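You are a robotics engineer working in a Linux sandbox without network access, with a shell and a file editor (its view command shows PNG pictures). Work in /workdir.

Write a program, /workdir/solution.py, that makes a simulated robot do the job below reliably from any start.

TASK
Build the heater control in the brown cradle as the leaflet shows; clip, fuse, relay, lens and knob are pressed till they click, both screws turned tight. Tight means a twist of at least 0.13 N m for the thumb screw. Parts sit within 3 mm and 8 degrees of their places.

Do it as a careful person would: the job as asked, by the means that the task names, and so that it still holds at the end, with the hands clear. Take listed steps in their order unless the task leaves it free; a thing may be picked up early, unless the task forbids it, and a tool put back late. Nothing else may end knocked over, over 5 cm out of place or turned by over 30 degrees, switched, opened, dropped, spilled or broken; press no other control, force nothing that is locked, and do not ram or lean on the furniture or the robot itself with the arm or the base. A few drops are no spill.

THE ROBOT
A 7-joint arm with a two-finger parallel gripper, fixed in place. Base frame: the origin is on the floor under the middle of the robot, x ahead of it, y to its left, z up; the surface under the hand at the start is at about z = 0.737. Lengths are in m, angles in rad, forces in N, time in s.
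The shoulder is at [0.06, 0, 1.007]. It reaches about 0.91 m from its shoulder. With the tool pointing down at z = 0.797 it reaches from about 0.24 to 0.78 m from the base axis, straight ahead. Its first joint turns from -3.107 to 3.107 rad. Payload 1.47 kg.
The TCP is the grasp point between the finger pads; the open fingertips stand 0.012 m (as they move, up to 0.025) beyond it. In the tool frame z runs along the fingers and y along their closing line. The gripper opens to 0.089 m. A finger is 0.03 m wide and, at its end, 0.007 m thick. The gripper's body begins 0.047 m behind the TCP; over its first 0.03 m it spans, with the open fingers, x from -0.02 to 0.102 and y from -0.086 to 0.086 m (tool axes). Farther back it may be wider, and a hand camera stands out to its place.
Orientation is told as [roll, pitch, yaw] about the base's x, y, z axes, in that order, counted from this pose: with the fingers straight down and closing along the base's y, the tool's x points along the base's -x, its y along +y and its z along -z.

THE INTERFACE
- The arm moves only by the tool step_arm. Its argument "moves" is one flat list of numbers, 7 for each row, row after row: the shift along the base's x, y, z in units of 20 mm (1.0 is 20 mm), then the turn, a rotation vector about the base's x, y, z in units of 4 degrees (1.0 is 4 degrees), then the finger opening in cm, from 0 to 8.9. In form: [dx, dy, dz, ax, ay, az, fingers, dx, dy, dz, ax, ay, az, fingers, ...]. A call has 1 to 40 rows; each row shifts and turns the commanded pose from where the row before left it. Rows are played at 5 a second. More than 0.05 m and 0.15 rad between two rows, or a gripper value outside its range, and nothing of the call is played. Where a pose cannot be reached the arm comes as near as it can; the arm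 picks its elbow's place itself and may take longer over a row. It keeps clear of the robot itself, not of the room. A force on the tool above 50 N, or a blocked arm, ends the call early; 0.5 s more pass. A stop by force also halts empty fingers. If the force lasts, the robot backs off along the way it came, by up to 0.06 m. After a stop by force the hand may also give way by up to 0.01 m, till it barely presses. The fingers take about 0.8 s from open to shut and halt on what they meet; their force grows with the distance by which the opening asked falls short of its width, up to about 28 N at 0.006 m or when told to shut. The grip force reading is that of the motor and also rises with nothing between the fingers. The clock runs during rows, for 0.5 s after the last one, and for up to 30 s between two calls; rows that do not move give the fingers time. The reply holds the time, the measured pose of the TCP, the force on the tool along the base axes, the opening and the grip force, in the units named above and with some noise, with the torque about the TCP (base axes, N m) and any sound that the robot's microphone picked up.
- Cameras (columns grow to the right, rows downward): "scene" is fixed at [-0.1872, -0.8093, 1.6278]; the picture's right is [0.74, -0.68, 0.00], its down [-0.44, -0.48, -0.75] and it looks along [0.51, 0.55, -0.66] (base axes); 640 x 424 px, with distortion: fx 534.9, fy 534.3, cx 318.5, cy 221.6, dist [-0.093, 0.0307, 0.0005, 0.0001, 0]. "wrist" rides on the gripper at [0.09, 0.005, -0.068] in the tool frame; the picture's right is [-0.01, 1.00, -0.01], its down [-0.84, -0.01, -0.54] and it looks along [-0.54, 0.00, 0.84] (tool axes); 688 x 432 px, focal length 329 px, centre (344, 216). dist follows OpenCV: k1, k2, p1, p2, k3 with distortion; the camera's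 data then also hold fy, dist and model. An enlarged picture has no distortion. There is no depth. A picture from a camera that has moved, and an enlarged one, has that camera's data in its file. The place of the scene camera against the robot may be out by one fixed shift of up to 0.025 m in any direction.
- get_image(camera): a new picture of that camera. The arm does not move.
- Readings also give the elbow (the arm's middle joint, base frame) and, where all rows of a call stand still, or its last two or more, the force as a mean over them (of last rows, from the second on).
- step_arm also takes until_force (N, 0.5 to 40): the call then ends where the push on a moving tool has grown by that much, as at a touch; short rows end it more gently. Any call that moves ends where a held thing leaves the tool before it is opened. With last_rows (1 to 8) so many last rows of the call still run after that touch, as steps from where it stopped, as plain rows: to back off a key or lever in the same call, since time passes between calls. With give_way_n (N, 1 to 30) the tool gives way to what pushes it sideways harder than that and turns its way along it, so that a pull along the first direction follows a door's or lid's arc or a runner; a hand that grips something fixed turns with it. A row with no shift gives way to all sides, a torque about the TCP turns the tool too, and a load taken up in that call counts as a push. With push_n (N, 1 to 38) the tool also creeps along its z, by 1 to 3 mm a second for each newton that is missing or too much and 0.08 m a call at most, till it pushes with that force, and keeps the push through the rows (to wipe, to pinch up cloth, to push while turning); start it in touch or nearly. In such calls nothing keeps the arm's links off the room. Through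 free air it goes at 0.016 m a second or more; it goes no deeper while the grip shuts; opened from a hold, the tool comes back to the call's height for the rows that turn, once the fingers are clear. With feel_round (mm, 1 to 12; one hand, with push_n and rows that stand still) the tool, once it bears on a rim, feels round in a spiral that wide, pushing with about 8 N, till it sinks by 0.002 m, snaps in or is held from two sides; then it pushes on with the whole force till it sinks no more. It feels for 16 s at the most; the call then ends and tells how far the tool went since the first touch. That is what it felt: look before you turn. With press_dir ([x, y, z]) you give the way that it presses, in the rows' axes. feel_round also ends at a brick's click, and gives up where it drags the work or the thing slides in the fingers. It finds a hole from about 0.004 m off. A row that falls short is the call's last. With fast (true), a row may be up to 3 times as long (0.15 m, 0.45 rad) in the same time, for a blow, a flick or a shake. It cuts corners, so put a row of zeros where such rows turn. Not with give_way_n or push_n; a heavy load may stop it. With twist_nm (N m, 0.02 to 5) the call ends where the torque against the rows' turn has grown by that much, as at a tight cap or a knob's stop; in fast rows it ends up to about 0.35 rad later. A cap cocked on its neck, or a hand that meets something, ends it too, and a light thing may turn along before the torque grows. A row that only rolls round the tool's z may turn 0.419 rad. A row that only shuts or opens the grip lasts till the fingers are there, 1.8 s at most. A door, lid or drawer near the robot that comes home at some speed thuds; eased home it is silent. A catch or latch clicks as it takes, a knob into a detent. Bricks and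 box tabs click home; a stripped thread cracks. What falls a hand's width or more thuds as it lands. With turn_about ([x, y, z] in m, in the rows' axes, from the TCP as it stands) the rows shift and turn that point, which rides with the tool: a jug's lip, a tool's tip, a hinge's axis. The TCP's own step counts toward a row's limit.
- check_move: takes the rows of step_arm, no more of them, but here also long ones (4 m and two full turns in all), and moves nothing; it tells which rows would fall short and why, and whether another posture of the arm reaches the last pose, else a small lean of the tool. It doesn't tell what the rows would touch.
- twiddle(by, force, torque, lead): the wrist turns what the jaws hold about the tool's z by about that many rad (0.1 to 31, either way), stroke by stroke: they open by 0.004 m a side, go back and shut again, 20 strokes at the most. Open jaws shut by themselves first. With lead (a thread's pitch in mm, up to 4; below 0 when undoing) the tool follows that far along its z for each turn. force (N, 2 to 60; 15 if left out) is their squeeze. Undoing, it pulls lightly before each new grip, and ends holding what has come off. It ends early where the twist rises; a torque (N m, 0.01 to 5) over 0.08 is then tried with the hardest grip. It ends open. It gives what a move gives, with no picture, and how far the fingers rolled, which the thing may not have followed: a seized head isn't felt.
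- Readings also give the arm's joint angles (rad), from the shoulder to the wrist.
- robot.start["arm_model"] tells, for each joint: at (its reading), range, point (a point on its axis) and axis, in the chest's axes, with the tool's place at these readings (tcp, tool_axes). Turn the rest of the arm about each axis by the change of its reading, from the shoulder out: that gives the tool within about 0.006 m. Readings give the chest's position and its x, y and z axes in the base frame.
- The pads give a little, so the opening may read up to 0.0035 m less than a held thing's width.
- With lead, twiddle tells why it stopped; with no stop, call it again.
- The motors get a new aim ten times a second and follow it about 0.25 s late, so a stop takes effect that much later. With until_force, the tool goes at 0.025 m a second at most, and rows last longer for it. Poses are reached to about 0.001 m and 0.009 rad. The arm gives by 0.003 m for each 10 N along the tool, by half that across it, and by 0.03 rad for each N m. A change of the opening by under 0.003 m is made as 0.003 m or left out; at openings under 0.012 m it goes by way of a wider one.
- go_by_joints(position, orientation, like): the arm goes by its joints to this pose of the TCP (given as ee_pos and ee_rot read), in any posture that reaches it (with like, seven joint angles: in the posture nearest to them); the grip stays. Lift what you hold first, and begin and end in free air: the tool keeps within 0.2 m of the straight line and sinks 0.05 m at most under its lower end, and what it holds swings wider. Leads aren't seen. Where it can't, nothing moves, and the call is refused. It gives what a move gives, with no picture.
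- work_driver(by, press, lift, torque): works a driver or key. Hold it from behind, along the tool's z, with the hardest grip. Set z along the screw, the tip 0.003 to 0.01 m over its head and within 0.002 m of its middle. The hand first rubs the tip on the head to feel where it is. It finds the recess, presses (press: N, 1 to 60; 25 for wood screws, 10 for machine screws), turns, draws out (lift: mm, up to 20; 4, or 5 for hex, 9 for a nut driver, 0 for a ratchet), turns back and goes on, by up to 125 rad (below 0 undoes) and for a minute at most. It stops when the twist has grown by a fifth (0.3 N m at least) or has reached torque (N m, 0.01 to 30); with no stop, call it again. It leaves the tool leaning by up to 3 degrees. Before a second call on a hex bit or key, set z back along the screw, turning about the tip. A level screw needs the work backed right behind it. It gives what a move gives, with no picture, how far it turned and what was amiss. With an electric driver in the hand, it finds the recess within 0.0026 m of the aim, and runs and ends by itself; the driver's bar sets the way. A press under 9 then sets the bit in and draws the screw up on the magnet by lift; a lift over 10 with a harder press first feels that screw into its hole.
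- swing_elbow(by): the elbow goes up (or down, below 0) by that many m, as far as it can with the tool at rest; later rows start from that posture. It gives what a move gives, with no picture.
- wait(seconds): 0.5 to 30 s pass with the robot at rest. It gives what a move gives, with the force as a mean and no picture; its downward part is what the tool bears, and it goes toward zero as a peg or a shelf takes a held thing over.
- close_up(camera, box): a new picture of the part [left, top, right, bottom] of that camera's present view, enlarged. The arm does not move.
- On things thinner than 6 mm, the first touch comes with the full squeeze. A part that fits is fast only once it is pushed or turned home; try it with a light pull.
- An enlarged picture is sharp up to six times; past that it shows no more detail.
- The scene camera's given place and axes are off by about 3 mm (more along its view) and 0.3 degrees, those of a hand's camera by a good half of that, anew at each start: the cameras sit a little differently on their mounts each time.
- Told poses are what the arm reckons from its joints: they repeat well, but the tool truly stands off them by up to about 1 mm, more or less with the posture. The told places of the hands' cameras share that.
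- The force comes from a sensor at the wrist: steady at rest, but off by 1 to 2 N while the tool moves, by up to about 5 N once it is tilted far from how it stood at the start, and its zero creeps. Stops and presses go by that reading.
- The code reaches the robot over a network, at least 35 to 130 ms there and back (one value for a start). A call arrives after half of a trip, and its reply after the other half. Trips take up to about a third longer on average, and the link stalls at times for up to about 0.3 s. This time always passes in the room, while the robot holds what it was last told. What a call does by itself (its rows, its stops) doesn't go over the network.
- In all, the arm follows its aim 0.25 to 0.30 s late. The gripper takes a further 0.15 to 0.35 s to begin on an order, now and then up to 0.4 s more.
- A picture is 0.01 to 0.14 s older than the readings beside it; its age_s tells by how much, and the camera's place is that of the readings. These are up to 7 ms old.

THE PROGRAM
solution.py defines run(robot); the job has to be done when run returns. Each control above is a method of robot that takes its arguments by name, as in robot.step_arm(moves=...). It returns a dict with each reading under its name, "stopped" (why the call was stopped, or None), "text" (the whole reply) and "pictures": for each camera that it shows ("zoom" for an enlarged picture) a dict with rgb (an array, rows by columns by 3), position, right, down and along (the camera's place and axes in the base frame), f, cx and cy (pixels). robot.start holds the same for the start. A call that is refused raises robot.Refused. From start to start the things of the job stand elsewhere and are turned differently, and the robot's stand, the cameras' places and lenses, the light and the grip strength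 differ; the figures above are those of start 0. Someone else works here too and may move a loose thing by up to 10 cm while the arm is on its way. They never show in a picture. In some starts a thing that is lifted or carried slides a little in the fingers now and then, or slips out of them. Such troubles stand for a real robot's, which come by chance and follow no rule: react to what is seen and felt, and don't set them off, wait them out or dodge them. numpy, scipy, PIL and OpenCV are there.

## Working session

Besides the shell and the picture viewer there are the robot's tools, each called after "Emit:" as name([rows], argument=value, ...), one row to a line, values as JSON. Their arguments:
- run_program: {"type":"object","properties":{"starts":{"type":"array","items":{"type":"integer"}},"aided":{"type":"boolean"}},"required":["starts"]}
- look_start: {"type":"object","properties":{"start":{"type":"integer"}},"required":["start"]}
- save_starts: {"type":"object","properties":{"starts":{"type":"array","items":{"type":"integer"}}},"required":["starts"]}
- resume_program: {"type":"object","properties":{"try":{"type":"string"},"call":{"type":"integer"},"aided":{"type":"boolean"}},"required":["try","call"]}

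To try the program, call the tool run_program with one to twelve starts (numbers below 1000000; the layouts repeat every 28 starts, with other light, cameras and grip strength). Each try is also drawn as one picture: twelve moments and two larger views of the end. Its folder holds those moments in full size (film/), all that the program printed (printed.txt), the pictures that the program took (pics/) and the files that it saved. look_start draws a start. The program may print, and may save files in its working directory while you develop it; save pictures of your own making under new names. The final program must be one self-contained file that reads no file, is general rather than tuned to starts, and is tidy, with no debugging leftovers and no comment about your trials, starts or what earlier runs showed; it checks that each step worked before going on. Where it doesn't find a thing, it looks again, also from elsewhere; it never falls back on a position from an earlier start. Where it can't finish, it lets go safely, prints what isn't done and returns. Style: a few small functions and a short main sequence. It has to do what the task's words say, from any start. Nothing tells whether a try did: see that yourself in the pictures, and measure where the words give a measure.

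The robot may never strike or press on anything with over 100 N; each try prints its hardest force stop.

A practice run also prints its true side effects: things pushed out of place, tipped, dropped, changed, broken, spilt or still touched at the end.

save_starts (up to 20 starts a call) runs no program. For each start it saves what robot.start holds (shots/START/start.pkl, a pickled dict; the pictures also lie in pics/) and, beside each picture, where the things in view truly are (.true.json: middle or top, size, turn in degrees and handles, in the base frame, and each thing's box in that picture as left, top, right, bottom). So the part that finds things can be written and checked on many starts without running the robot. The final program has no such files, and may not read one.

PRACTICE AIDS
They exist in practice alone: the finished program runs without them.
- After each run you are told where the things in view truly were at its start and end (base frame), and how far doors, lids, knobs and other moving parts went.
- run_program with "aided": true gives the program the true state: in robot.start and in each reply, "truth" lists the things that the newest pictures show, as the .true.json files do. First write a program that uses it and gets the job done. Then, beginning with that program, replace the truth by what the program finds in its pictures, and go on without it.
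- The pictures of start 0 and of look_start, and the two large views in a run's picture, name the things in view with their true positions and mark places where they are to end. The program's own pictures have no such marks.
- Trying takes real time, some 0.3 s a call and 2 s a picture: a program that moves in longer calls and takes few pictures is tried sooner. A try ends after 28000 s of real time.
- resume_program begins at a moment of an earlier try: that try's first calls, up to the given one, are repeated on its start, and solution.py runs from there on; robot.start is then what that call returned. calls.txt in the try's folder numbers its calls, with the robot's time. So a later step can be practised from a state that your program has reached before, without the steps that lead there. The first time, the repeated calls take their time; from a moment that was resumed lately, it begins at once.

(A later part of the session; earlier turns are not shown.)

```bash
cd /workdir/dev && wc -l src/*.py && cat src/d_arm.py
```

```text
   226 src/a_geometry.py
   123 src/b_kit.py
   160 src/c_vision.py
   204 src/d_arm.py
   205 src/e_bench.py
   162 src/f_setup.py
   404 src/g_search.py
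   183 src/h_grip.py
   321 src/i_handle.py
   129 src/j_main.py
  2117 total


# ---------------------------------------------------------------- the hand and the arm

class Trouble(Exception):
    """Something did not go as planned; the step can be tried again."""


class Failure(Exception):
    """The job cannot be finished."""


DOWN = np.diag([-1.0, 1, -1, 1])


def hand_turn(facing, lean=0.0):
    """The tool's orientation with its camera facing that way; a positive lean lifts the camera."""
    return turn(facing * Z) @ turn(lean * Y) @ DOWN


def facing_and_lean(pose):
    return heading(pose[:3, 1]) - 90, np.degrees(np.arctan2(pose[2, 0], -pose[2, 2]))


def fingertip(opening):
    """How far the fingertips stand beyond the TCP; the fingers swing on links of 55 mm."""
    return np.sqrt(55 ** 2 - (opening / 2 - 9) ** 2) - 29.85


@functools.lru_cache(maxsize=32)
def finger_screen(opening):
    """A generous outline of the fingers, for what they hide from the camera."""
    tip = fingertip(opening)
    return Shape([box(width, outer - inner, (tip - back, tip - front), at=(0, side * (opening + inner + outer) / 2))
                  for side in (-1, 1)
                  for width, inner, outer, front, back in ((29.6, -0.1, 2, 0.6, 42), (32.4, 1.7, 7.6, -0.4, 42),
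                                                           (18, 7, 15, 10, 42), (32, 2, 18, 39, 60),
                                                           (32, 2, 36, 48, 80))])


def camera_pose(picture):
    pose = shift(*(1000 * np.asarray(picture["position"])))
    axes = np.column_stack([picture["right"], picture["down"], picture["along"]])
    pose[:3, :3] = Rotation.from_matrix(axes).as_matrix()
    return pose


def blend(start, goal, share):
    return shift(*(share * (goal - start)[:3, 3])) @ start @ turn(share * rotation_vector(inverse(start) @ goal))


def between(start, goal, pace=30.0):
    """Rows along the straight way from one pose to another, at most `pace` mm apart."""
    count = int(max(length((goal - start)[:3, 3]) / pace, angle(start, goal) / 8)) + 1
    return [blend(start, goal, row / count) for row in range(1, count + 1)]


class Arm:
    def __init__(self, robot):
        self.robot, self.clicked = robot, False
        self.reserve = 0.0      # how far to keep from the limits of its reach, once it has fallen short
        self.note(robot.start)
        self.aim, self.opening = self.pose, self.width
        self.shoulder = 1000 * np.add(robot.start["chest position"], robot.start["arm_model"]["point"][1])
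        picture = self.call("get_image", camera="wrist")["pictures"]["wrist"]
        self.lens = View(picture, inverse(self.pose) @ camera_pose(picture))
        self.correction = np.eye(4)

    def note(self, reply):
        self.pose = shift(*(1000 * np.asarray(reply["ee_pos"])))
        self.pose[:3, :3] = Rotation.from_euler("xyz", reply["ee_rot"]).as_matrix() @ DOWN[:3, :3]
        self.force, self.elbow = np.array(reply["ft_force"]), 1000 * np.array(reply["elbow"])
        self.joints = np.array(reply["joint angles"])
        self.width = float(np.clip(1000 * reply["grip_width"], 0, 89))

    def call(self, name, **arguments):
        try:
            reply = getattr(self.robot, name)(**arguments)
        except self.robot.Refused as refusal:
            raise Trouble(f"{name} was refused: {refusal}") from refusal
        if "ee_pos" in reply:
            self.note(reply)
        self.clicked |= "click" in reply["text"] or "snap" in reply["text"]
        return reply

    def rows(self, poses):
        return [float(value) for a, b in zip([self.aim, *poses], poses)
                for value in (*((b - a)[:3, 3] / 20), *(rotation_vector(b @ inverse(a)) / 4), self.opening / 10)]

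    def follow(self, poses, **options):
        """Plays the poses as rows; returns why the arm stopped short, or None."""
        for first in range(0, len(poses), 40):
            batch = poses[first:first + 40]
            reply = self.call("step_arm", moves=self.rows(batch), **options)
            stopped = reply["stopped"] or ("out of reach" if "out of reach" in reply["text"] else None)
            if stopped:
                self.reserve += 4 * (stopped == "out of reach")
                self.aim = self.aim_after_stop(batch) if "row's line" in stopped else self.pose
                return stopped
            self.aim = self.aim_at_rest(batch[-1])
        return None

    def aim_at_rest(self, asked):
        """The robot's own aim is not told; while nothing pushes the tool, it lies near the tool."""
        miss = length((asked - self.pose)[:3, 3])
        return blend(asked, self.pose, np.clip(miss - 0.5, 0.4, 1)) if length(self.force) < 6 else asked

    def aim_after_stop(self, batch):
        line = [pose for a, b in zip([self.aim, *batch], batch) for pose in between(a, b, 0.25)]
        return min(line, key=lambda pose: length((pose - self.pose)[:3, 3]))

    def move(self, goal, pace=30.0, **options):
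        return self.follow(between(self.aim, goal, pace), **options)

    def rise(self, height, pace=10.0, **options):
        return self.move(shift(z=height) @ self.aim, pace, **options)

    def touch_down(self, depth):
        """Lowers the hand, by that much at most, till it bears lightly on what is under it."""
        lowest, free = self.aim[2, 3] - depth, self.force[2]
        self.rise(-depth, 1, until_force=3)
        while self.force[2] < free + 2 and self.aim[2, 3] > lowest:
            self.rise(-1)

    def correct_camera(self, correction):
        self.correction, self.lens.pose = self.correction @ correction, self.lens.pose @ correction

    def set_fingers(self, opening):
        self.opening = float(np.clip(opening, 0, 89))
        self.follow([self.aim] * 2)

    def twiddle(self, radians):
        """Turns a thumb screw in, to well over what counts as tight at most; returns why it stopped early."""
        before, reply = self.aim, self.call("twiddle", by=radians, lead=0.7, torque=0.17, force=15)
        self.aim, self.opening = self.pose, self.width
        self.move(shift(*(self.aim - before)[:3, 3]) @ before)
        log(' twiddle', self.pose[:3, 3], self.force, self.width, reply['text'].split('fingers rolled')[1].replace('\n', ' ')[:250], reply['stopped'])  #DEV
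        return reply["text"].partition("stopped:")[2]

    def raise_elbow(self):
        if abs((self.elbow - self.shoulder) @ unit(np.cross(Z, self.posture(self.pose)[0]))) > 70:
            self.call("swing_elbow", by=0.3)

    def untwist(self):
        """In free air, with the tool upright: takes up the posture in which the upper arm points ahead."""
        like = [np.radians(heading(self.pose[:3, 3] - self.shoulder)), 0, 0, 1.7, 0, 1.4, np.radians(self.wrist_turn(self.pose))]
        orientation = Rotation.from_matrix((self.pose @ DOWN)[:3, :3]).as_euler("xyz")
        self.call("go_by_joints", position=(self.pose[:3, 3] / 1000).tolist(), orientation=orientation.tolist(),
                  like=[float(value) for value in like])
        log('untwist', np.array(like), self.joints)  #DEV
        self.aim = self.pose

    def posture(self, pose):
        """With the elbow up: the wrist's place from the shoulder, and the last two joints' angles."""
        axis = pose[:3, 2]
        behind = pose[:3, 3] - 247 * axis - self.shoulder
        forearm = unit(behind)
        for _ in range(4):
            aside = unit(forearm - (forearm @ axis) * axis)
            wrist = behind - 76 * aside
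            stretch, ahead = length(wrist), unit(wrist)
            drop = np.arccos(min(1, (351 ** 2 + stretch ** 2 - 298 ** 2) / (2 * 351 * stretch))) + 0.222
            forearm = np.cos(drop) * ahead - np.sin(drop) * unit(Z - ahead[2] * ahead)
        over = unit(np.cross(forearm, axis)) @ unit(np.cross(Z, wrist)) < -0.3
        bend = np.degrees(np.arccos(forearm @ axis)) * (-1 if over else 1)
        return wrist, bend, heading(aside @ pose[:3, :2] * (1, -1))

    def wrist_turn(self, pose):
        return self.posture(pose)[2]

    def reaches(self, pose, slack=0.0):
        (wrist, bend, twist), slack = self.posture(pose), slack - self.reserve
        return (length(wrist) < 632 + slack and length(wrist[:2]) > 130 - slack
                and 24 - slack < bend < 140 + slack and abs(twist) < 158 + slack)

    def sweep(self, start, goal):
        """Rows from one pose to another that turn the hand the way its last joint allows."""
        (facing, lean), (last_facing, last_lean) = facing_and_lean(start), facing_and_lean(goal)
        (wrist, _, twist), (last_wrist, _, last_twist) = self.posture(start), self.posture(goal)
        spin = wrap(heading(last_wrist) - heading(wrist)) - last_twist + twist
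        spin += wrap(last_facing - facing - spin)
        way = goal[:3, 3] - start[:3, 3]
        count = int(max(length(way) / 35, np.hypot(spin, last_lean - lean) / 7.5)) + 1
        poses = [shift(*(start[:3, 3] + t * way)) @ hand_turn(facing + t * spin, lean + t * (last_lean - lean))
                 for t in np.arange(1, count) / count]
        return [pose for a, b in zip([start, *poses], [*poses, goal]) for pose in between(a, b, 36)]

    def view(self, point=None, radius=None):
        """A picture from the wrist; enlarged to `radius` mm round a point if one is given."""
        if point is None:
            picture = self.call("get_image", camera="wrist")["pictures"]["wrist"]
        else:
            local, size = apply(inverse(self.pose), point), self.lens.size
            half = size / 2 * np.clip(2 * radius * self.lens.zoom(local) / size[1], 1 / 6, 0.99)
            middle = np.clip(self.lens.project(local), half + 0.01, size - half - 0.01)
            frame = [float(value) for value in (*(middle - half), *(middle + half))]
            picture = self.call("close_up", camera="wrist", box=frame)["pictures"]["zoom"]
        return View(picture, camera_pose(picture) @ self.correction,
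                    [(finger_screen(round(2 * self.width) / 2), self.pose)])

    def viewpoint(self, point, facing, lean, slant, distance):
        """The pose from which the camera sees a point along a ray `slant` degrees off the vertical."""
        eye = point + distance * apply(turn(facing * Z) @ turn(-slant * Y), Z)
        return shift(*eye) @ hand_turn(facing, lean) @ shift(*-self.lens.eye)
```

```bash
cd /workdir/dev && cat src/e_bench.py src/f_setup.py src/j_main.py
```

```text
# ---------------------------------------------------------------- the bench and ways over it

CELL = 0.5


@dataclass(eq=False)
class Thing:
    name: str
    shape: Shape
    pose: np.ndarray
    fixed: bool = False         # a fixture, or a part that has been fitted
    read: bool = False          # it has been looked at from several sides

    @property
    def kind(self):
        return KINDS[self.name]

    @property
    def middle(self):
        return apply(self.pose, self.shape.middle)

    @property
    def corners(self):
        return apply(self.pose, self.shape.corners)

    def hits(self, eye, rays):
        """The heights at which rays from `eye` meet it."""
        back = inverse(self.pose)
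        return eye[2] + rays[:, 2] * self.shape.depths(apply(back, eye), rays @ back[:3, :3].T).min(0)


@functools.lru_cache(maxsize=64)
def relief_patch(thing, pose_key):
    """The first cell that a thing covers, and its height over that and the following cells."""
    low, high = np.floor(thing.corners.min(0) / CELL), np.ceil(thing.corners.max(0) / CELL) + 1
    cells, eye = CELL * grid(np.arange(low[0], high[0]), np.arange(low[1], high[1]), low[2]), thing.middle + 1e6 * Z
    heights = [thing.hits(eye, batch - eye) for batch in np.array_split(cells.reshape(-1, 3), 1 + cells.size // 30000)]
    return np.int32(low[:2]), np.concatenate(heights).reshape(cells.shape[:2])


class Relief:
    """A map of heights over the bench."""

    def __init__(self, level, things):
        patches = [relief_patch(thing, thing.pose.tobytes()) for thing in things]
        self.first = np.min([first for first, _ in patches], 0) - 1
        self.heights = np.full(np.max([first + patch.shape for first, patch in patches], 0) + 1 - self.first,
                               level, np.float32)
        for first, patch in patches:
            i, j = first - self.first
            window = self.heights[i:i + patch.shape[0], j:j + patch.shape[1]]
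            np.maximum(window, patch, out=window)

    def under(self, points):
        cells = np.rint(points[..., :2] / CELL).astype(int) - self.first
        return self.heights.flat[np.ravel_multi_index(cells.T, self.heights.shape, mode="clip").T]

    def lift(self, points, pose):
        """By how much the points at this pose must rise to be clear of everything."""
        placed = apply(pose, points)
        return (self.under(placed) - placed[:, 2]).max()


def block_points(x, y, z, pitch):
    """Points on those faces of a piece of the hand that can face down while the jaws are level."""
    points = grid(*(np.linspace(a, b, int((b - a) / pitch) + 2) for a, b in (x, y, z)))
    return np.vstack([face.reshape(-1, 3) for face in (points[0], points[-1], points[:, :, -1])])


@functools.lru_cache(maxsize=256)
def hand_points(closed, opened, margin, lens):
    """The room that the hand takes between two openings, with a margin round the fingers."""
    tip, outer, (x, y, z) = max(fingertip(closed), fingertip(opened)) + min(margin, 1.2), opened / 2 + margin, lens
    finger = np.vstack([block_points((-15 - margin, 15 + margin), (closed / 2 - 1.4, outer + 7), (tip - 42, tip), 2),
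                        block_points((-8 - margin, 8 + margin), (outer + 7, outer + 14), (tip - 42, tip - 11), 3),
                        block_points((-18 - margin, 18 + margin), (closed / 2, outer + 34), (-50, tip - 41), 5),
                        block_points((-30, 30), (0, max(outer + 48, 60)), (-75, -40), 8),
                        block_points((-44, 44), (0, 60), (-150, -70), 12),
                        block_points((-54, 54), (0, 60), (-300, -140), 14),
                        block_points((-60, x), (0, 24), (-125, -79), 10)])
    return np.vstack([finger, finger * (1, -1, 1), block_points((x - 24, x + 40), (y - 30, y + 30), (z - 45, z + 18), 8)])


class Bench:
    """What is known of the things on the bench; its frame is the cradle's."""
    AREA = (-497, 497), (-207, 430)

    def __init__(self, arm, frame, scale):
        self.arm, self.scale = arm, scale
        self.shapes = {name: Shape(kind.solids, scale) for name, kind in KINDS.items()}
        self.things = [Thing("cradle", Shape(CRADLE, scale), frame, fixed=True)]
        self.held, self.grip, self.in_hand = None, None, np.eye(4)
        self.last_seen, self.jammed = {}, False
        self.seat, self.work = STEPS[0], None       # the step in hand, and a picture of the work before it

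    @property
    def frame(self):
        return self.things[0].pose

    @property
    def level(self):
        return self.frame[2, 3]

    def lacks(self, name):
        """How many things of a kind are not yet known to be in their places."""
        return max(1, sum(seat.name == name for seat in STEPS)) - sum(thing.fixed for thing in self.named(name))

    def named(self, name):
        return [thing for thing in self.things if thing.name == name]

    def loose(self, name=None):
        return [thing for thing in self.things if not thing.fixed and name in (None, thing.name)]

    def forget(self, thing):
        self.things.remove(thing)
        self.last_seen[thing.name] = np.array([*thing.middle[:2], self.level])

    def height(self, thing):
        return thing.corners[:, 2].min() - self.level

    def edge_distance(self, point):
        return min(min(at - low, high - at) for at, (low, high) in zip(apply(inverse(self.frame), point), self.AREA))

    def seat_pose(self, seat):
        return self.frame @ shift(*(self.scale * (seat.place + 6 * Z))) @ turn(seat.yaw * Z)

    def rack_poses(self, name):
        return [rack.pose @ shift(*(self.scale * np.array(place)))
                for rack in self.named("rack") for place in RACK_PLACES.get(name, ())]

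    def relief(self, *without, sink=0.0):
        return Relief(self.level - sink, [thing for thing in self.things if thing not in (self.held, *without)])

    def screened(self, view, thing):
        """The view, with those other things as screens that may hide some of this one."""
        view, sight = copy.copy(view), unit(thing.middle - view.eye)
        view.screens = view.screens + [
            (other.shape, other.pose) for other in self.things if other is not thing
            and length(np.cross(apply(other.pose, other.shape.edges[:, :3]) - view.eye, sight)).min()
            < thing.shape.radius + min(other.shape.radius / 3, 30)]
        return view

    def hand(self, closed, opened, margin):
        return hand_points(round(closed, 1), round(opened, 1), margin, tuple(self.arm.lens.eye))

    def load(self):
        """The room that the hand needs on its way, with what it holds."""
        points = self.hand(0, max(self.arm.width, self.arm.opening), 6)
        return np.vstack([points, apply(self.in_hand, self.held.shape.room(5))]) if self.held else points


def arched(bench, relief, stops):
    """Rows through the stops that go straight up first, over everything, and straight down at last."""
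    load = bench.load()
    path = [stops[0], *(pose for a, b in zip(stops, stops[1:]) for pose in bench.arm.sweep(a, b))]
    needs = [max(relief.lift(load, pose) + 12 for pose in between(a, b, 8)) for a, b in zip(path[:1] + path, path)]
    heights = [pose[2, 3] + max(0, *needs[i:i + 2]) for i, pose in enumerate(path)]
    heights = np.minimum(np.maximum.accumulate(heights), np.maximum.accumulate(heights[::-1])[::-1])
    path = [shift(z=height - pose[2, 3]) @ pose for pose, height in zip(path, heights)]
    path = [stops[0], path[0], *path, path[-1], stops[-1]]
    return [pose for a, b in zip(path, path[1:]) for pose in between(a, b, 45)]


def travel(bench, goal):
    """Takes the hand to a pose, by a detour toward the robot if the straight way is barred."""
    arm, relief = bench.arm, bench.relief()
    if abs(arm.joints[2]) > 1.4 and (arm.opening or arm.width < 2):
        park(arm)

    def drawn_in(pose, radius):
        outward = (pose[:3, 3] - arm.shoulder) * (1, 1, 0)
        place = pose[:3, 3] - unit(outward) * max(0, length(outward) - radius)
        return shift(*place) @ hand_turn(facing_and_lean(pose)[0])

    ways = []
    for radius in (1000, 660, 560, 460):
        rows = arched(bench, relief, [arm.aim, drawn_in(arm.aim, radius), drawn_in(goal, radius), goal]
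                      if radius < 1000 else [arm.aim, goal])
        ways.append((sum(not arm.reaches(pose, 6) for pose in rows), len(ways), rows))
        if ways[-1][0] == 0:
            break
    stopped = arm.follow(min(ways)[2])
    if stopped:
        raise Trouble(f"the arm stopped on its way ({stopped})")
    arm.raise_elbow()


def effort(arm, goal):
    """About how many rows it takes to get to a pose."""
    return length((goal - arm.aim)[:3, 3]) / 30 + abs(arm.wrist_turn(goal) - arm.wrist_turn(arm.aim)) / 7


def vantage(bench, point, distance, slant, facings=range(0, 360, 20)):
    """The handiest pose from which the camera sees a point from about that distance and slant, or None."""
    arm, relief, load = bench.arm, bench.relief(), bench.load()
    options = [(arm.viewpoint(point, facing, lean, slant + more, distance), abs(more) / 3 + abs(lean + slant + more - 28) / 3)
               for facing in facings for more in (0, 14, -14) for lean in (28 - slant - more, 14 - slant - more)]
    for pose, _ in sorted(options, key=lambda option: option[1] + effort(arm, option[0]) / 3):
        eye = apply(pose, arm.lens.eye)
        if arm.reaches(pose, -5) and relief.lift(load, pose) < -12 \
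                and bench.named("leaflet")[0].hits(eye, (point - eye)[None])[0] < point[2]:
            return pose
    return None


# ---------------------------------------------------------------- getting to know the bench

BENCH_HEIGHT = 740.0


def park(arm):
    """Takes the empty hand high up and clear of everything, and the arm to its plain posture."""
    place = arm.shoulder + 430 * unit((arm.aim[:3, 3] - arm.shoulder) * (1, 1, 0))
    arm.rise(max(0, BENCH_HEIGHT + 180 - arm.aim[2, 3]), 20)
    arm.follow(arm.sweep(arm.aim, shift(*place[:2], BENCH_HEIGHT + 370) @ hand_turn(facing_and_lean(arm.aim)[0])))
    if abs(arm.joints[2]) > 0.6 and arm.pose[2, 3] > BENCH_HEIGHT + 170:
        with contextlib.suppress(Trouble):
            arm.untwist()


def brown_boards(view):
    """Rough poses, scaled to size, of the reddish patches that could be the cradle."""
    tone = view.blurred(1.0)
    for redness in (0.1, 0.2, 0.0, 0.3):
        mask = cv2.morphologyEx(np.uint8(tone[..., 0] - tone[..., 1] > redness), cv2.MORPH_OPEN, disc(3))
        for outline in cv2.findContours(mask, cv2.RETR_EXTERNAL, cv2.CHAIN_APPROX_SIMPLE)[0]:
            middle, sides, slant = cv2.minAreaRect(np.float32(view.on_level(outline[:, 0], BENCH_HEIGHT + 12)[:, :2]))
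            if 190 < max(sides) < 300 and 65 < min(sides) < 130:
                yield shift(*middle, BENCH_HEIGHT) @ turn((slant + 90 * (sides[0] < sides[1])) * Z) @ scaled(max(sides) / 233)


def cradle_in(view):
    """The cradle's pose, scaled to its size, if the picture shows it. Its white dot tells its ends apart;
    where parts lying on it leave that in doubt, its front is the side toward the robot."""
    shape = Shape(CRADLE)

    def likelihood(pose):
        dot_and_rim = apply(pose, shape.solids[1].corners.mean(0) + [[0 * Y, 20 * Y]])
        white, brown = sample(view.tone[..., 2], view.project(dot_and_rim))[0]
        return white > brown + 0.4, pose[:3, 1] @ pose[:3, 3]

    for rough in brown_boards(view):
        def arrange(values):
            return [rough @ shift(*values[:2]) @ turn(values[2] * Z) @ scaled(1 + values[3] / 100)]

        pose, = arrange(fit([view], shape, arrange, (10, 10, 5, 5), (10, 8, 6, 4, 3, 2)))
        if agreement([view], shape, pose) > 0.55:
            return max(pose, pose @ turn(180 * Z), key=likelihood)
    return None


def find_cradle(arm):
    """Looks down from high up, farther and farther to either side, till the cradle shows."""
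    arm.opening = 20.0
    park(arm)
    twist = 110 * np.sign(arm.wrist_turn(arm.aim))
    for distance, azimuth in itertools.product((500, 380), (0, 20, 40, 60, -20, -40, 90, -70)):
        place = arm.shoulder + distance * apply(turn(azimuth * Z), X)
        goal = shift(*place[:2], BENCH_HEIGHT + 370) @ hand_turn(azimuth + 180 - twist, 22)
        arm.follow([*arm.sweep(arm.aim, goal), goal])
        arm.raise_elbow()
        pose = cradle_in(arm.view())
        if pose is not None:
            yield pose


def cradle_views(arm, rough):
    """Steep and slanting pictures of both ends of the cradle, from three sides each."""
    for end, twists in ((-70, (60, 180, 300)), (70, (300, 180, 60))):
        point = apply(rough, (end, 0, 12))
        for facing in heading(point - arm.shoulder) + np.array(twists):
            for goal in (arm.viewpoint(point, facing, 20, 8, 200), shift(*(point + 90 * Z)) @ hand_turn(facing)):
                above = shift(z=max(0, arm.aim[2, 3] - goal[2, 3])) @ goal
                arm.follow([*arm.sweep(arm.aim, above), *between(above, goal), goal])
                arm.raise_elbow()
                yield arm.view(point, 60)


def calibrate(arm, rough):
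    """Measures the cradle, the kit's scale and the camera's true place on the hand; None if they don't fit."""
    views, shape = list(cradle_views(arm, rough)), Shape(CRADLE)

    def cradle(values):
        return nudged(rough, values, shift(*rough[:3, 3])) @ scaled(1 + values[6] / 100)

    def correction(values):
        return shift(*values[7:10]) @ turn(values[10:])

    def arrange(values):
        return [view.pose @ inverse(view.pose @ correction(values)) @ cradle(values) for view in views]

    values = fit(views, shape, arrange, (10, 10, 10, 0.1, 0.1, 5, 4, 2, 2, 3, 0.1, 0.1, 0.1),
                 (10, 8, 6, 4, 3, 2, 1.5, 1, 0.6, 0.4, 0.3))
    quality = [agreement([view], shape, pose) for view, pose in zip(views, arrange(values))]
    log('cal', values, np.array(quality))  #DEV
    if np.median(quality) < 0.55:
        return None
    arm.correct_camera(correction(values))
    pose = cradle(values)
    return Bench(arm, shift(*pose[:3, 3]) @ turn(heading(pose[:3, 0]) * Z), length(pose[:3, 0]))


def leaflet_in(bench, view):
    """The leaflet, placed by the edge on which it stands."""
    cells = grid(range(-450, 450, 2), range(60, 500, 2), 0)[:, :, 0]
    tone = sample(view.tone[..., 0], view.project(apply(bench.frame, cells)))
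    bright = np.uint8(tone > (np.median(tone[:, :40]) + np.percentile(tone, 92)) / 2)
    card = cv2.morphologyEx(cv2.morphologyEx(bright, cv2.MORPH_CLOSE, disc(3)), cv2.MORPH_OPEN, disc(2))
    outline = max(cv2.findContours(card, cv2.RETR_EXTERNAL, cv2.CHAIN_APPROX_NONE)[0], key=cv2.contourArea)
    points = cells[outline[:, 0, 1], outline[:, 0, 0]]

    def front(yaw, depth):
        turned = apply(turn(-yaw * Z), points)
        return turned[turned[:, 1] < np.percentile(turned[:, 1], 6) + depth]

    yaw = max(np.arange(-45, 45, 0.5), key=lambda yaw: len(front(yaw, 2.5)))
    edge = front(yaw, 8)
    left, right = edge[:, 0].min(), edge[:, 0].max()
    pose = bench.frame @ turn(yaw * Z) @ shift((left + right) / 2, np.median(edge[:, 1]))
    return Thing("leaflet", Shape(LEAFLET, (right - left) / 400), pose, fixed=True)


def find_leaflet(bench):
    """Adds the leaflet to the bench, so that the hand keeps clear of it."""
    arm = bench.arm
    park(arm)
    for twist in (50, -50, 0):
        goal = shift(*apply(bench.frame, (0, 0, 370))) @ hand_turn(heading(-bench.frame[:3, 1]) + twist, 42)
        with contextlib.suppress(Trouble):
            travel(bench, goal)
        leaflet = leaflet_in(bench, arm.view())
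        if 330 < 2 * leaflet.shape.high[0] < 540:
            bench.things.append(leaflet)
            return
    raise Trouble("the leaflet is not to be seen")


def feel_level(bench):
    """Touches the bench at a clear spot by the cradle, and corrects all heights, the camera's too."""
    arm, relief = bench.arm, bench.relief()
    for spot in sorted(grid(range(-200, 201, 40), range(-160, 121, 40), fingertip(0)).reshape(-1, 3), key=length):
        place = apply(bench.frame, spot)
        tool = shift(*place) @ hand_turn(heading(arm.shoulder - place))
        if arm.reaches(tool, -5) and relief.lift(bench.hand(0, 0, 10), tool) < 2:
            arm.set_fingers(0)
            with contextlib.suppress(Trouble):
                travel(bench, shift(z=8) @ tool)
                arm.touch_down(14)
            error = shift(z=(arm.pose - tool)[2, 3])
            log('level', spot, error[2, 3], arm.force)  #DEV
            if abs(error[2, 3]) < 4:
                arm.correct_camera(inverse(error @ arm.lens.pose) @ arm.lens.pose)
                for thing in bench.things:
                    thing.pose = error @ thing.pose
                return


def meet_bench(arm):
    for rough in find_cradle(arm):
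        bench = calibrate(arm, rough)
        if bench:
            find_leaflet(bench)
            return bench
        park(arm)
    raise Trouble("the cradle is not to be seen")


# ---------------------------------------------------------------- the job

def search(bench, name):
    """Looks for the missing parts of a kind: on the work, where they were last, and then everywhere."""
    def all_known():
        return len(bench.loose(name)) >= bench.lacks(name)

    for _ in range(5):
        outline = None if all_known() or bench.lacks("chassis") else fallen_on_work(bench)
        if outline is None:
            break
        fish_out(bench, name, outline)
    survey(bench, all_known, [bench.last_seen.pop(name)] if name in bench.last_seen else [])


def next_part(bench):
    """The part to handle next: one that is in the way in the cradle, or else the handiest one for the seat."""
    name = bench.seat.name
    for missed in dict.fromkeys([name, *bench.last_seen]):
        search(bench, missed)
    if not bench.loose(name):
        raise Failure(f"no {name} is to be seen")
    strays = [thing for thing in bench.loose() if thing.name != name and in_cradle(bench, thing)]
    return min(strays or bench.loose(name),
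               key=lambda thing: length(thing.middle - bench.arm.aim[:3, 3]) - 500 * upright(thing))


def in_cradle(bench, thing):
    """Whether a small part is over the cradle."""
    place = apply(inverse(bench.frame), thing.middle)
    return thing.shape.radius < 50 and np.all(np.abs(place[:2]) < bench.things[0].shape.high[:2])


def make_room(bench, thing):
    """Deals with a part that cannot be gripped where it lies: moves its neighbour, or else drags the part."""
    outline = KDTree(apply(thing.pose, thing.shape.room(0)))
    for other in bench.loose():
        if other is not thing and outline.query(apply(other.pose, other.shape.room(0)))[0].min() < 22:
            other = examine(bench, other)
            if grip := grip_for_another(bench, other):
                return carry_aside(bench, other, grip)
    drag(bench, thing)


def move_on(bench, thing, grip):
    show('aside', thing, grip)  #DEV
    if grip:
        carry_aside(bench, thing, grip)
    else:
        make_room(bench, thing)


def stand_up(bench, thing):
    """Stands a part on its foot, or first lays it where a sounder grip can do that."""
    def sound(least, pose):
        grip = grip_to_stand(bench, thing, pose)
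        return grip if grip and grip.merit > least else None

    grips = (sound(least, thing.pose) or grip_for_another(bench, thing, functools.partial(sound, least + 0.12))
             for least in (-0.15, -0.5, -np.inf))
    move_on(bench, thing, next(filter(None, grips), None))


def advance(bench):
    """Takes a part one move nearer to the seat that is next; tells whether it is there."""
    seat, thing = bench.seat, examine(bench, next_part(bench))
    goal, stray = bench.seat_pose(seat), thing.name != seat.name

    def grip_to_fit(pose):
        goals = alike_poses(thing.kind, shift(z=seat.drop) @ goal)
        return plan_grip(bench, thing, goals, 32 if thing.shape.radius > 50 else 12, pose)

    if not stray and sits(thing, goal, 9 if thing.name == "screw" else 2 if bench.jammed else 4):
        secure(bench, thing, goal)
        thing.pose, thing.fixed = goal, True
    elif in_cradle(bench, thing) and not bench.lacks("chassis"):
        bench.forget(thing)
        fish_out(bench, thing.name, apply(thing.pose, thing.shape.hull(1)))
    elif stray or in_doubt(thing) and not read_marks(bench, thing):
        move_on(bench, thing, grip_for_another(bench, thing))
    elif not upright(thing):
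        stand_up(bench, thing)
    elif grip := grip_to_fit(thing.pose):
        show('grip', thing, grip)  #DEV
        install(bench, thing, grip)
        thing.pose, thing.fixed = goal, True
    else:
        move_on(bench, thing, grip_for_another(bench, thing, grip_to_fit))
    return thing.fixed


def fit_part(bench, seat):
    arm = bench.arm
    bench.seat, bench.work, arm.clicked, arm.reserve = seat, None, False, 0.0
    for _ in range(14):
        try:
            free_hand(bench)
            bench.work = bench.work or picture_work(bench)
            if advance(bench):
                return
        except Trouble as trouble:
            print(f"{seat.name}: {trouble}")
            patience(trouble)  #DEV
        save(bench, f'during {seat.name}')  #DEV
    raise Failure(f"the {seat.name} could not be fitted")


def withdraw(arm, bench):
    """Puts down what is still held and takes the hand well clear."""
    if bench:
        with contextlib.suppress(Trouble):
            free_hand(bench)
    park(arm)


def run(robot):
    arm, bench, fitted = Arm(robot), None, 0
    try:
        bench = meet_bench(arm)
        survey(bench, lambda: len(bench.things) == len(STEPS) + 3)
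        feel_level(bench)
        for seat in STEPS:
            fit_part(bench, seat)
            fitted += 1
    except (Trouble, Failure) as reason:
        print(f"Stopped, as {reason}. Not fitted: {', '.join(seat.name for seat in STEPS[fitted:])}.")
    withdraw(arm, bench)
```

```bash
cd /workdir/dev && cat src/i_handle.py
```

```text
# ---------------------------------------------------------------- handling parts

def settle(arm, goal):
    """Comes down to a pose till the hand is as near to it as the joints' friction allows."""
    for _ in range(4):
        carefully(arm.follow([*between(arm.aim, shift(z=4) @ goal, 5), shift(z=2) @ goal, goal], until_force=6))
        log('  settle', (arm.pose - goal)[:3, 3], rotation_vector(inverse(goal) @ arm.pose))  #DEV
        if length((arm.pose - goal)[:2, 3]) < 0.4:
            return


def take(bench, thing, grip):
    """Looks at a part once more from over it, and picks it up."""
    arm, shape, tool = bench.arm, thing.shape, grip.start.pose @ inverse(grip.in_hand)
    thing.pose = thing.pose @ inverse(levelled(thing.kind, thing.pose)) @ grip.start.pose
    above = shift(z=bench.relief().lift(bench.hand(0, grip.start.opening, 3), tool) + 4)
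    arm.opening = grip.start.opening
    travel(bench, shift(z=12) @ above @ tool)
    views = [bench.screened(arm.view(thing.middle, shape.radius + 5), thing)]
    tilt = 0.1 if bench.height(thing) < 3 else 2
    thing.pose = refine(views, shape, thing.pose, (2, 2, 0.02, tilt, tilt, 4), (3, 2, 1.5, 1, 0.6, 0.4))
    log(' take', thing.name, views[0].number, agreement(views, shape, thing.pose), 'foot', bench.height(thing), thing.pose[2, :3], apply(thing.pose - grip.start.pose, shape.middle))  #DEV
    if agreement(views, shape, thing.pose) < 0.35:
        raise Trouble(f"the {thing.name} has moved")
    tool = levelled(thing.kind, thing.pose) @ inverse(grip.in_hand)
    if grip.start.opening < grip.width + 6:
        settle(arm, above @ tool)
    else:
        arm.move(above @ tool, 8)
    arm.move(inverse(above) @ arm.aim, 4, until_force=4)
    if arm.pose[2, 3] > tool[2, 3] + 2:
        raise Trouble(f"the fingers met something by the {thing.name}")
    arm.set_fingers(0)
    log(' shut', arm.width, grip.width, (inverse(arm.pose) @ tool)[:3, 3], arm.force)  #DEV
    if not -4 < arm.width - grip.width < (1.2 if thing.kind.jaws else 2):
        arm.set_fingers(grip.start.opening)
        arm.rise(above[2, 3] + 6, 6)
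        bench.forget(thing)
        raise Trouble(f"the jaws missed the {thing.name}")
    bench.held, bench.grip = thing, grip
    bench.in_hand = shift(*(inverse(arm.pose) @ tool)[:3, 3] * (1, 0, 1)) @ grip.in_hand
    bench.in_hand = seen_hold(bench, (1, 0.5, 0.02, 0.15, 0.3, 0.3))
    carefully(arm.rise(above[2, 3] + 6, 6))


def carefully(stopped):
    if stopped:
        raise Trouble(f"the arm stopped: {stopped}")


def seen_hold(bench, spread):
    """The held part's pose in the hand; it may be off by `spread`: ahead, sideways, up, and about these."""
    arm, thing = bench.arm, bench.held
    thing.pose = arm.pose @ bench.in_hand
    views = [bench.screened(arm.view(thing.middle, thing.shape.radius + 6), thing)]
    seen = refine(views, thing.shape, thing.pose, spread, (2.5, 2, 1.5, 1, 0.6, 0.4, 0.3),
                  turn(facing_and_lean(arm.pose)[0] * Z))
    log(' hold', thing.name, views[0].number, agreement(views, thing.shape, seen), (hand_turn(facing_and_lean(arm.pose)[0]))[:3, :3].T @ (apply(seen, thing.shape.middle) - thing.middle), rotation_vector(inverse(arm.pose) @ seen @ inverse(bench.in_hand)), arm.width)  #DEV
    if agreement(views, thing.shape, seen) < 0.3 or arm.width < bench.grip.width - 4:
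        raise Trouble(f"the {thing.name} has slipped")
    thing.pose = seen
    if thing.name == "knob" and upright(thing):
        read_pointer(views[0], thing)
    return inverse(arm.pose) @ thing.pose


def check_hold(bench):
    """Takes note if the held part has slid in the fingers."""
    seen = seen_hold(bench, (0.03, 0.3, 3, 0.15, 4, 0.3))
    gaps = length(apply(seen - bench.in_hand, bench.held.shape.corners))
    if gaps.mean() > 0.9 or angle(seen, bench.in_hand) > 3:
        bench.in_hand = seen


def true_goal(bench, goal, hosts):
    """A pose on other things, corrected by where the camera sees them from here."""
    view, change, depth = bench.arm.view(goal[:3, 3], 35 + bench.held.shape.radius), np.eye(4), 0.03
    for host in (bench.named(name)[0] for name in hosts):
        views = [bench.screened(view, host)]
        seen = refine(views, host.shape, change @ host.pose, (1, 1, depth, 0.1, 0.1, 1), (2, 1.5, 1, 0.7, 0.5, 0.3))
        log(' host', host.name, view.number, agreement(views, host.shape, seen), bench.frame[:3, :3].T @ (seen @ inverse(host.pose) @ goal - goal)[:3, 3], rotation_vector(inverse(host.pose) @ seen))  #DEV
        if agreement(views, host.shape, seen) > 0.3:
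            change, depth = seen @ inverse(host.pose), 0.02
    return change @ goal


def bring(bench, goal, hosts=()):
    """Carries the held part to just over a pose; returns the pose as measured from there."""
    arm, thing = bench.arm, bench.held
    above = shift(z=max(0, bench.relief().lift(thing.shape.room(2), goal)) + 2.5)
    if thing.name == "cover" and hosts:
        travel(bench, shift(*(25 * Z - 70 * bench.frame[:3, 1])) @ above @ goal @ inverse(bench.in_hand))
        thing.pose = arm.pose @ bench.in_hand
        goal, hosts = true_goal(bench, goal, hosts), ()
    travel(bench, shift(z=6) @ above @ goal @ inverse(bench.in_hand))
    check_hold(bench)
    if hosts:
        goal = true_goal(bench, goal, hosts)
    settle(arm, above @ goal @ inverse(bench.in_hand))
    return goal


def misfit(bench, goal):
    """How far the held part is from a pose, along the cradle's axes."""
    return bench.frame[:3, :3].T @ (bench.arm.pose @ bench.in_hand - goal)[:3, 3]


def let_go(bench, pose):
    arm, thing = bench.arm, bench.held
    arm.set_fingers(bench.grip.goal.opening)
    thing.pose, bench.held = pose, None
    arm.rise(bench.relief().lift(bench.load(), arm.aim) + 14, 6)


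def insert(bench, goal, hosts, proud, force):
    """Brings the held part to a pose, measuring anew if it does not go in; returns the pose as measured."""
    for attempts in (range(6), [0, *range(6, 13)], range(13)):
        seen = bring(bench, goal, hosts)
        if feel_in(bench, seen, attempts, proud, force):
            return seen
    raise Trouble(f"the {bench.held.name} does not go in")


def carry_aside(bench, thing, grip):
    take(bench, thing, grip)
    if apply(grip.goal.pose, thing.shape.corners)[:, 2].min() > bench.level + 3:
        insert(bench, grip.goal.pose, ("rack",), 1.2, 3)
        let_go(bench, shift(z=-6) @ grip.goal.pose)
    else:
        put_down(bench, grip.goal.pose)


def put_down(bench, pose):
    """Leaves the held part on the bench."""
    thing = bench.held
    travel(bench, shift(z=12) @ pose @ inverse(bench.in_hand))
    bench.arm.rise(-14, 1.5, until_force=3)
    log(' put', misfit(bench, pose), bench.arm.force)  #DEV
    rest = levelled(thing.kind, pose)
    let_go(bench, shift(z=bench.level - apply(rest, thing.shape.corners)[:, 2].min()) @ rest)


def free_hand(bench):
    """After a trouble: puts down the part that is held, or notes where it has left the jaws."""
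    arm, thing = bench.arm, bench.held
    if thing is None:
        return
    thing.pose = arm.pose @ bench.in_hand
    if arm.width < 2:
        bench.held = None
        return bench.forget(thing)
    stations = (roomiest(bench, bench.relief(), poses, bench.grip.in_hand, arm.width, arm.wrist_turn(arm.aim))
                for poses in free_places(bench, thing, bench.grip.start.pose[2, :3]))
    bench.grip.goal = next(filter(None, stations), bench.grip.start)
    put_down(bench, bench.grip.goal.pose)


def feel_in(bench, goal, attempts, proud, force):
    """Lowers the held part to less than `proud` over its place; where it meets a rim it tries beside that spot."""
    arm = bench.arm
    for attempt in attempts:
        aside = apply(turn(137.5 * attempt * Z), 0.7 * np.sqrt(max(0, attempt - 1)) * X)
        tool = shift(*aside) @ goal @ inverse(bench.in_hand)
        if attempt:
            over = shift(z=misfit(bench, goal)[2] + 2) @ tool
            arm.follow([shift(z=3) @ arm.aim, shift(z=2) @ over, over])
        arm.move(shift(z=-1.5) @ tool, 1.5, until_force=force)
        log(' down', attempt, misfit(bench, goal), arm.force)  #DEV
        if arm.width < bench.grip.width - 4:
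            raise Trouble(f"the {bench.held.name} has slipped")
        if misfit(bench, goal)[2] < proud:
            return True
    return False


def press_home(bench, thing):
    """Presses on a part with the shut fingers, harder and harder, till it clicks or has sunk to its place."""
    arm = bench.arm
    tool = shift(*thing.pose[:3, 3]) @ hand_turn(facing_and_lean(arm.aim)[0])
    tool = shift(z=bench.relief().lift(bench.hand(0, 0, 0), tool)) @ tool

    def home(proud):
        return arm.clicked if thing.kind.clicks else arm.pose[2, 3] < tool[2, 3] + proud

    arm.set_fingers(0)
    travel(bench, shift(z=14) @ tool)
    settle(arm, shift(z=7) @ tool)
    arm.move(shift(z=-2) @ tool, 2, until_force=4)
    log(' touch', (arm.pose - tool)[:3, 3])  #DEV
    touch, started = arm.aim, arm.pose[2, 3] < tool[2, 3] + 5
    while started and not home(0.4) and arm.force[2] < 39 and arm.aim[2, 3] > touch[2, 3] - 30:
        arm.move(shift(*(0.12 * arm.force[:2]), -2) @ arm.aim)
    log(' press', arm.clicked, (arm.pose - tool)[:3, 3], arm.force, (arm.aim - touch)[:3, 3])  #DEV
    done = home(1.5)
    arm.follow([*between(arm.aim, touch, 4), *between(touch, shift(z=20) @ touch, 8)])
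    return done


def tighten(bench, screw):
    """Turns a screw that stands in its hole, by a grip that fits its head when it is down; tells if it is tight."""
    arm, (width, _, bottom, _) = bench.arm, bench.scale * np.array(screw.kind.hold)
    place = apply(screw.pose, (bottom + 2.8 + fingertip(width)) * Z)
    arm.opening = width + 8
    travel(bench, shift(*(place + 25 * Z)) @ hand_turn(heading(arm.shoulder - place)))
    for _ in range(6):
        settle(arm, shift(*place) @ hand_turn(facing_and_lean(arm.aim)[0]))
        if stopped := arm.twiddle(12):
            break
    arm.set_fingers(width + 8)
    arm.rise(30)
    return "rose to the torque" in stopped


def sits(thing, goal, proud=3):
    """Whether a part is within the leaflet's tolerance of a pose, or at most `proud` over it."""
    gap = apply(thing.pose - goal, thing.shape.middle)
    turned = min(angle(thing.pose, pose) for pose in alike_poses(thing.kind, goal))
    if length(gap) < 20: log(' seat', thing.name, gap, turned)  #DEV
    return length(gap[:2]) < 3 and gap[2] < proud and turned < (14 if thing.kind.alike > 4 else 7)


def secure(bench, thing, goal, proud=True):
    """Presses or screws a part that is in its seat home if it needs that, and checks that it sits there."""
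    thing.pose, screw = goal, thing.name == "screw"
    bench.jammed = proud and not any((tighten if screw else press_home)(bench, thing) for _ in range(2))
    if bench.jammed:
        raise Trouble(f"the {thing.name} does not go home")
    seen = still_there(bench, bench.arm.view(thing.middle, thing.shape.radius + 8), thing) and sits(thing, goal)
    if not (seen or screw or thing.kind.clicks):
        raise Trouble(f"the {thing.name} does not sit in its place")


def start_screw(bench, goal, hosts):
    """Feels the cover with the held screw's tip, sets the screw in deeper than that and starts its thread."""
    beside = shift(*(goal - bench.frame)[:2, 3] / 10, 18) @ goal
    travel(bench, beside @ inverse(bench.in_hand))
    check_hold(bench)
    bench.arm.touch_down(12)
    log(' top', misfit(bench, goal), bench.arm.force)  #DEV
    goal = insert(bench, goal, hosts, misfit(bench, goal)[2] - 3.3, 10)
    bench.arm.twiddle(4)
    return goal


def install(bench, thing, grip):
    arm, seat = bench.arm, bench.seat
    take(bench, thing, grip)
    arm.clicked, goal = False, shift(z=-seat.drop) @ grip.goal.pose
    if thing.name == "screw":
        goal, home = start_screw(bench, goal, seat.hosts), False
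    else:
        goal = insert(bench, goal, seat.hosts, 3.6, 10)
        home = arm.clicked if thing.kind.clicks else misfit(bench, goal)[2] < 1
    DEV['goal'] = goal; save(bench, f'in {thing.name}')  #DEV
    let_go(bench, goal)
    secure(bench, thing, goal, not home)


def pinches(bench, outline):
    """Cost, opening and pose of upright grips across an outline, each as deep down as there is room."""
    arm, relief = bench.arm, bench.relief()
    for facing, offset in itertools.product(range(0, 360, 10), range(-24, 25, 3)):
        axes = shift(*outline.mean(0)) @ turn(facing * Z) @ shift(offset)
        x, y, _ = apply(inverse(axes), outline).T
        if np.mean(np.abs(x) < 15) > 0.45:
            low, high = y[np.abs(x) < 16].min(), y[np.abs(x) < 16].max()
            tool, opening = axes @ shift(y=(low + high) / 2) @ DOWN, round(high - low + 5)
            tool = shift(z=relief.lift(bench.hand(0, opening, 1), tool)) @ tool
            if arm.reaches(tool):
                yield tool[2, 3] + opening / 2 + abs(offset) / 6 + effort(arm, tool) / 40, opening, tool


def fish_out(bench, name, outline):
    """Pinches a part that lies anyhow on the work, and leaves it on the bench."""
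    arm, thing = bench.arm, Thing(name, bench.shapes[name], shift(*outline.mean(0)))
    options = list(pinches(bench, outline))
    if not options:
        raise Trouble(f"the {name} cannot be reached")
    _, arm.opening, tool = min(options, key=lambda pinch: pinch[0])
    travel(bench, shift(z=50) @ tool)
    arm.move(tool, 4, until_force=4)
    log('fish', name, arm.opening, apply(inverse(bench.frame), tool[:3, 3]), (arm.pose - tool)[:3, 3])  #DEV
    arm.set_fingers(0)
    log(' pinched', arm.width, arm.force)  #DEV
    arm.rise(bench.level + 150 - arm.aim[2, 3], 8)
    if arm.width > 2:
        spot = bench.last_seen[name] = next(filter(None, free_places(bench, thing, Z)))[0][:3, 3]
        travel(bench, shift(*(spot + 150 * Z)) @ hand_turn(heading(arm.shoulder - spot)))
        arm.rise(-124, 4, until_force=3)
        arm.set_fingers(arm.width + 25)
        arm.rise(70)


def drag(bench, thing):
    """Draws a part over the bench with the fingertips, toward the robot if that way is clear."""
    arm, others = bench.arm, bench.relief(thing)
    inward, outline = heading(arm.shoulder - thing.middle), apply(thing.pose, thing.shape.room(3))
    opening = 20.0 * (thing.shape.radius > 50)
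    hand = bench.hand(opening, opening, 0)
    for aside, reach, lean, facing in itertools.product((0, 25, -25, 50, -50, 90, -90, 135, -135, 180), (130, 70),
                                                        (0, 15, 25, 35, 45), (0, 45, -45, 90, -90)):
        way = apply(turn((inward + aside) * Z), reach * X)
        track = outline + np.linspace(0.1 * way, way, 20)[:, None]
        if others.under(track).max() > bench.level + 1 or bench.edge_distance(thing.middle + way) < 70:
            continue
        tool = shift(*thing.middle) @ hand_turn(inward + facing, lean) @ shift(15 * np.sign(lean), 0, -fingertip(opening))
        tool = shift(z=bench.relief().lift(hand, tool)) @ tool
        if all(arm.reaches(pose) and others.lift(hand, pose) < -3 for pose in between(tool, shift(*way) @ tool, 5)):
            arm.opening = opening
            travel(bench, shift(z=12) @ tool)
            arm.rise(-20, 2, until_force=2)
            arm.rise(-2.5)
            log(' drag', thing.name, aside, reach, lean, facing, (arm.pose - tool)[:3, 3], arm.force)  #DEV
            arm.move(shift(*way) @ arm.aim, 4, until_force=12)
            log(' dragged', (arm.pose - tool)[:3, 3], arm.force)  #DEV
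            thing.pose = shift(*(arm.pose - tool)[:2, 3]) @ thing.pose
            arm.rise(30)
            return
    raise Trouble(f"the {thing.name} cannot be gripped")
```

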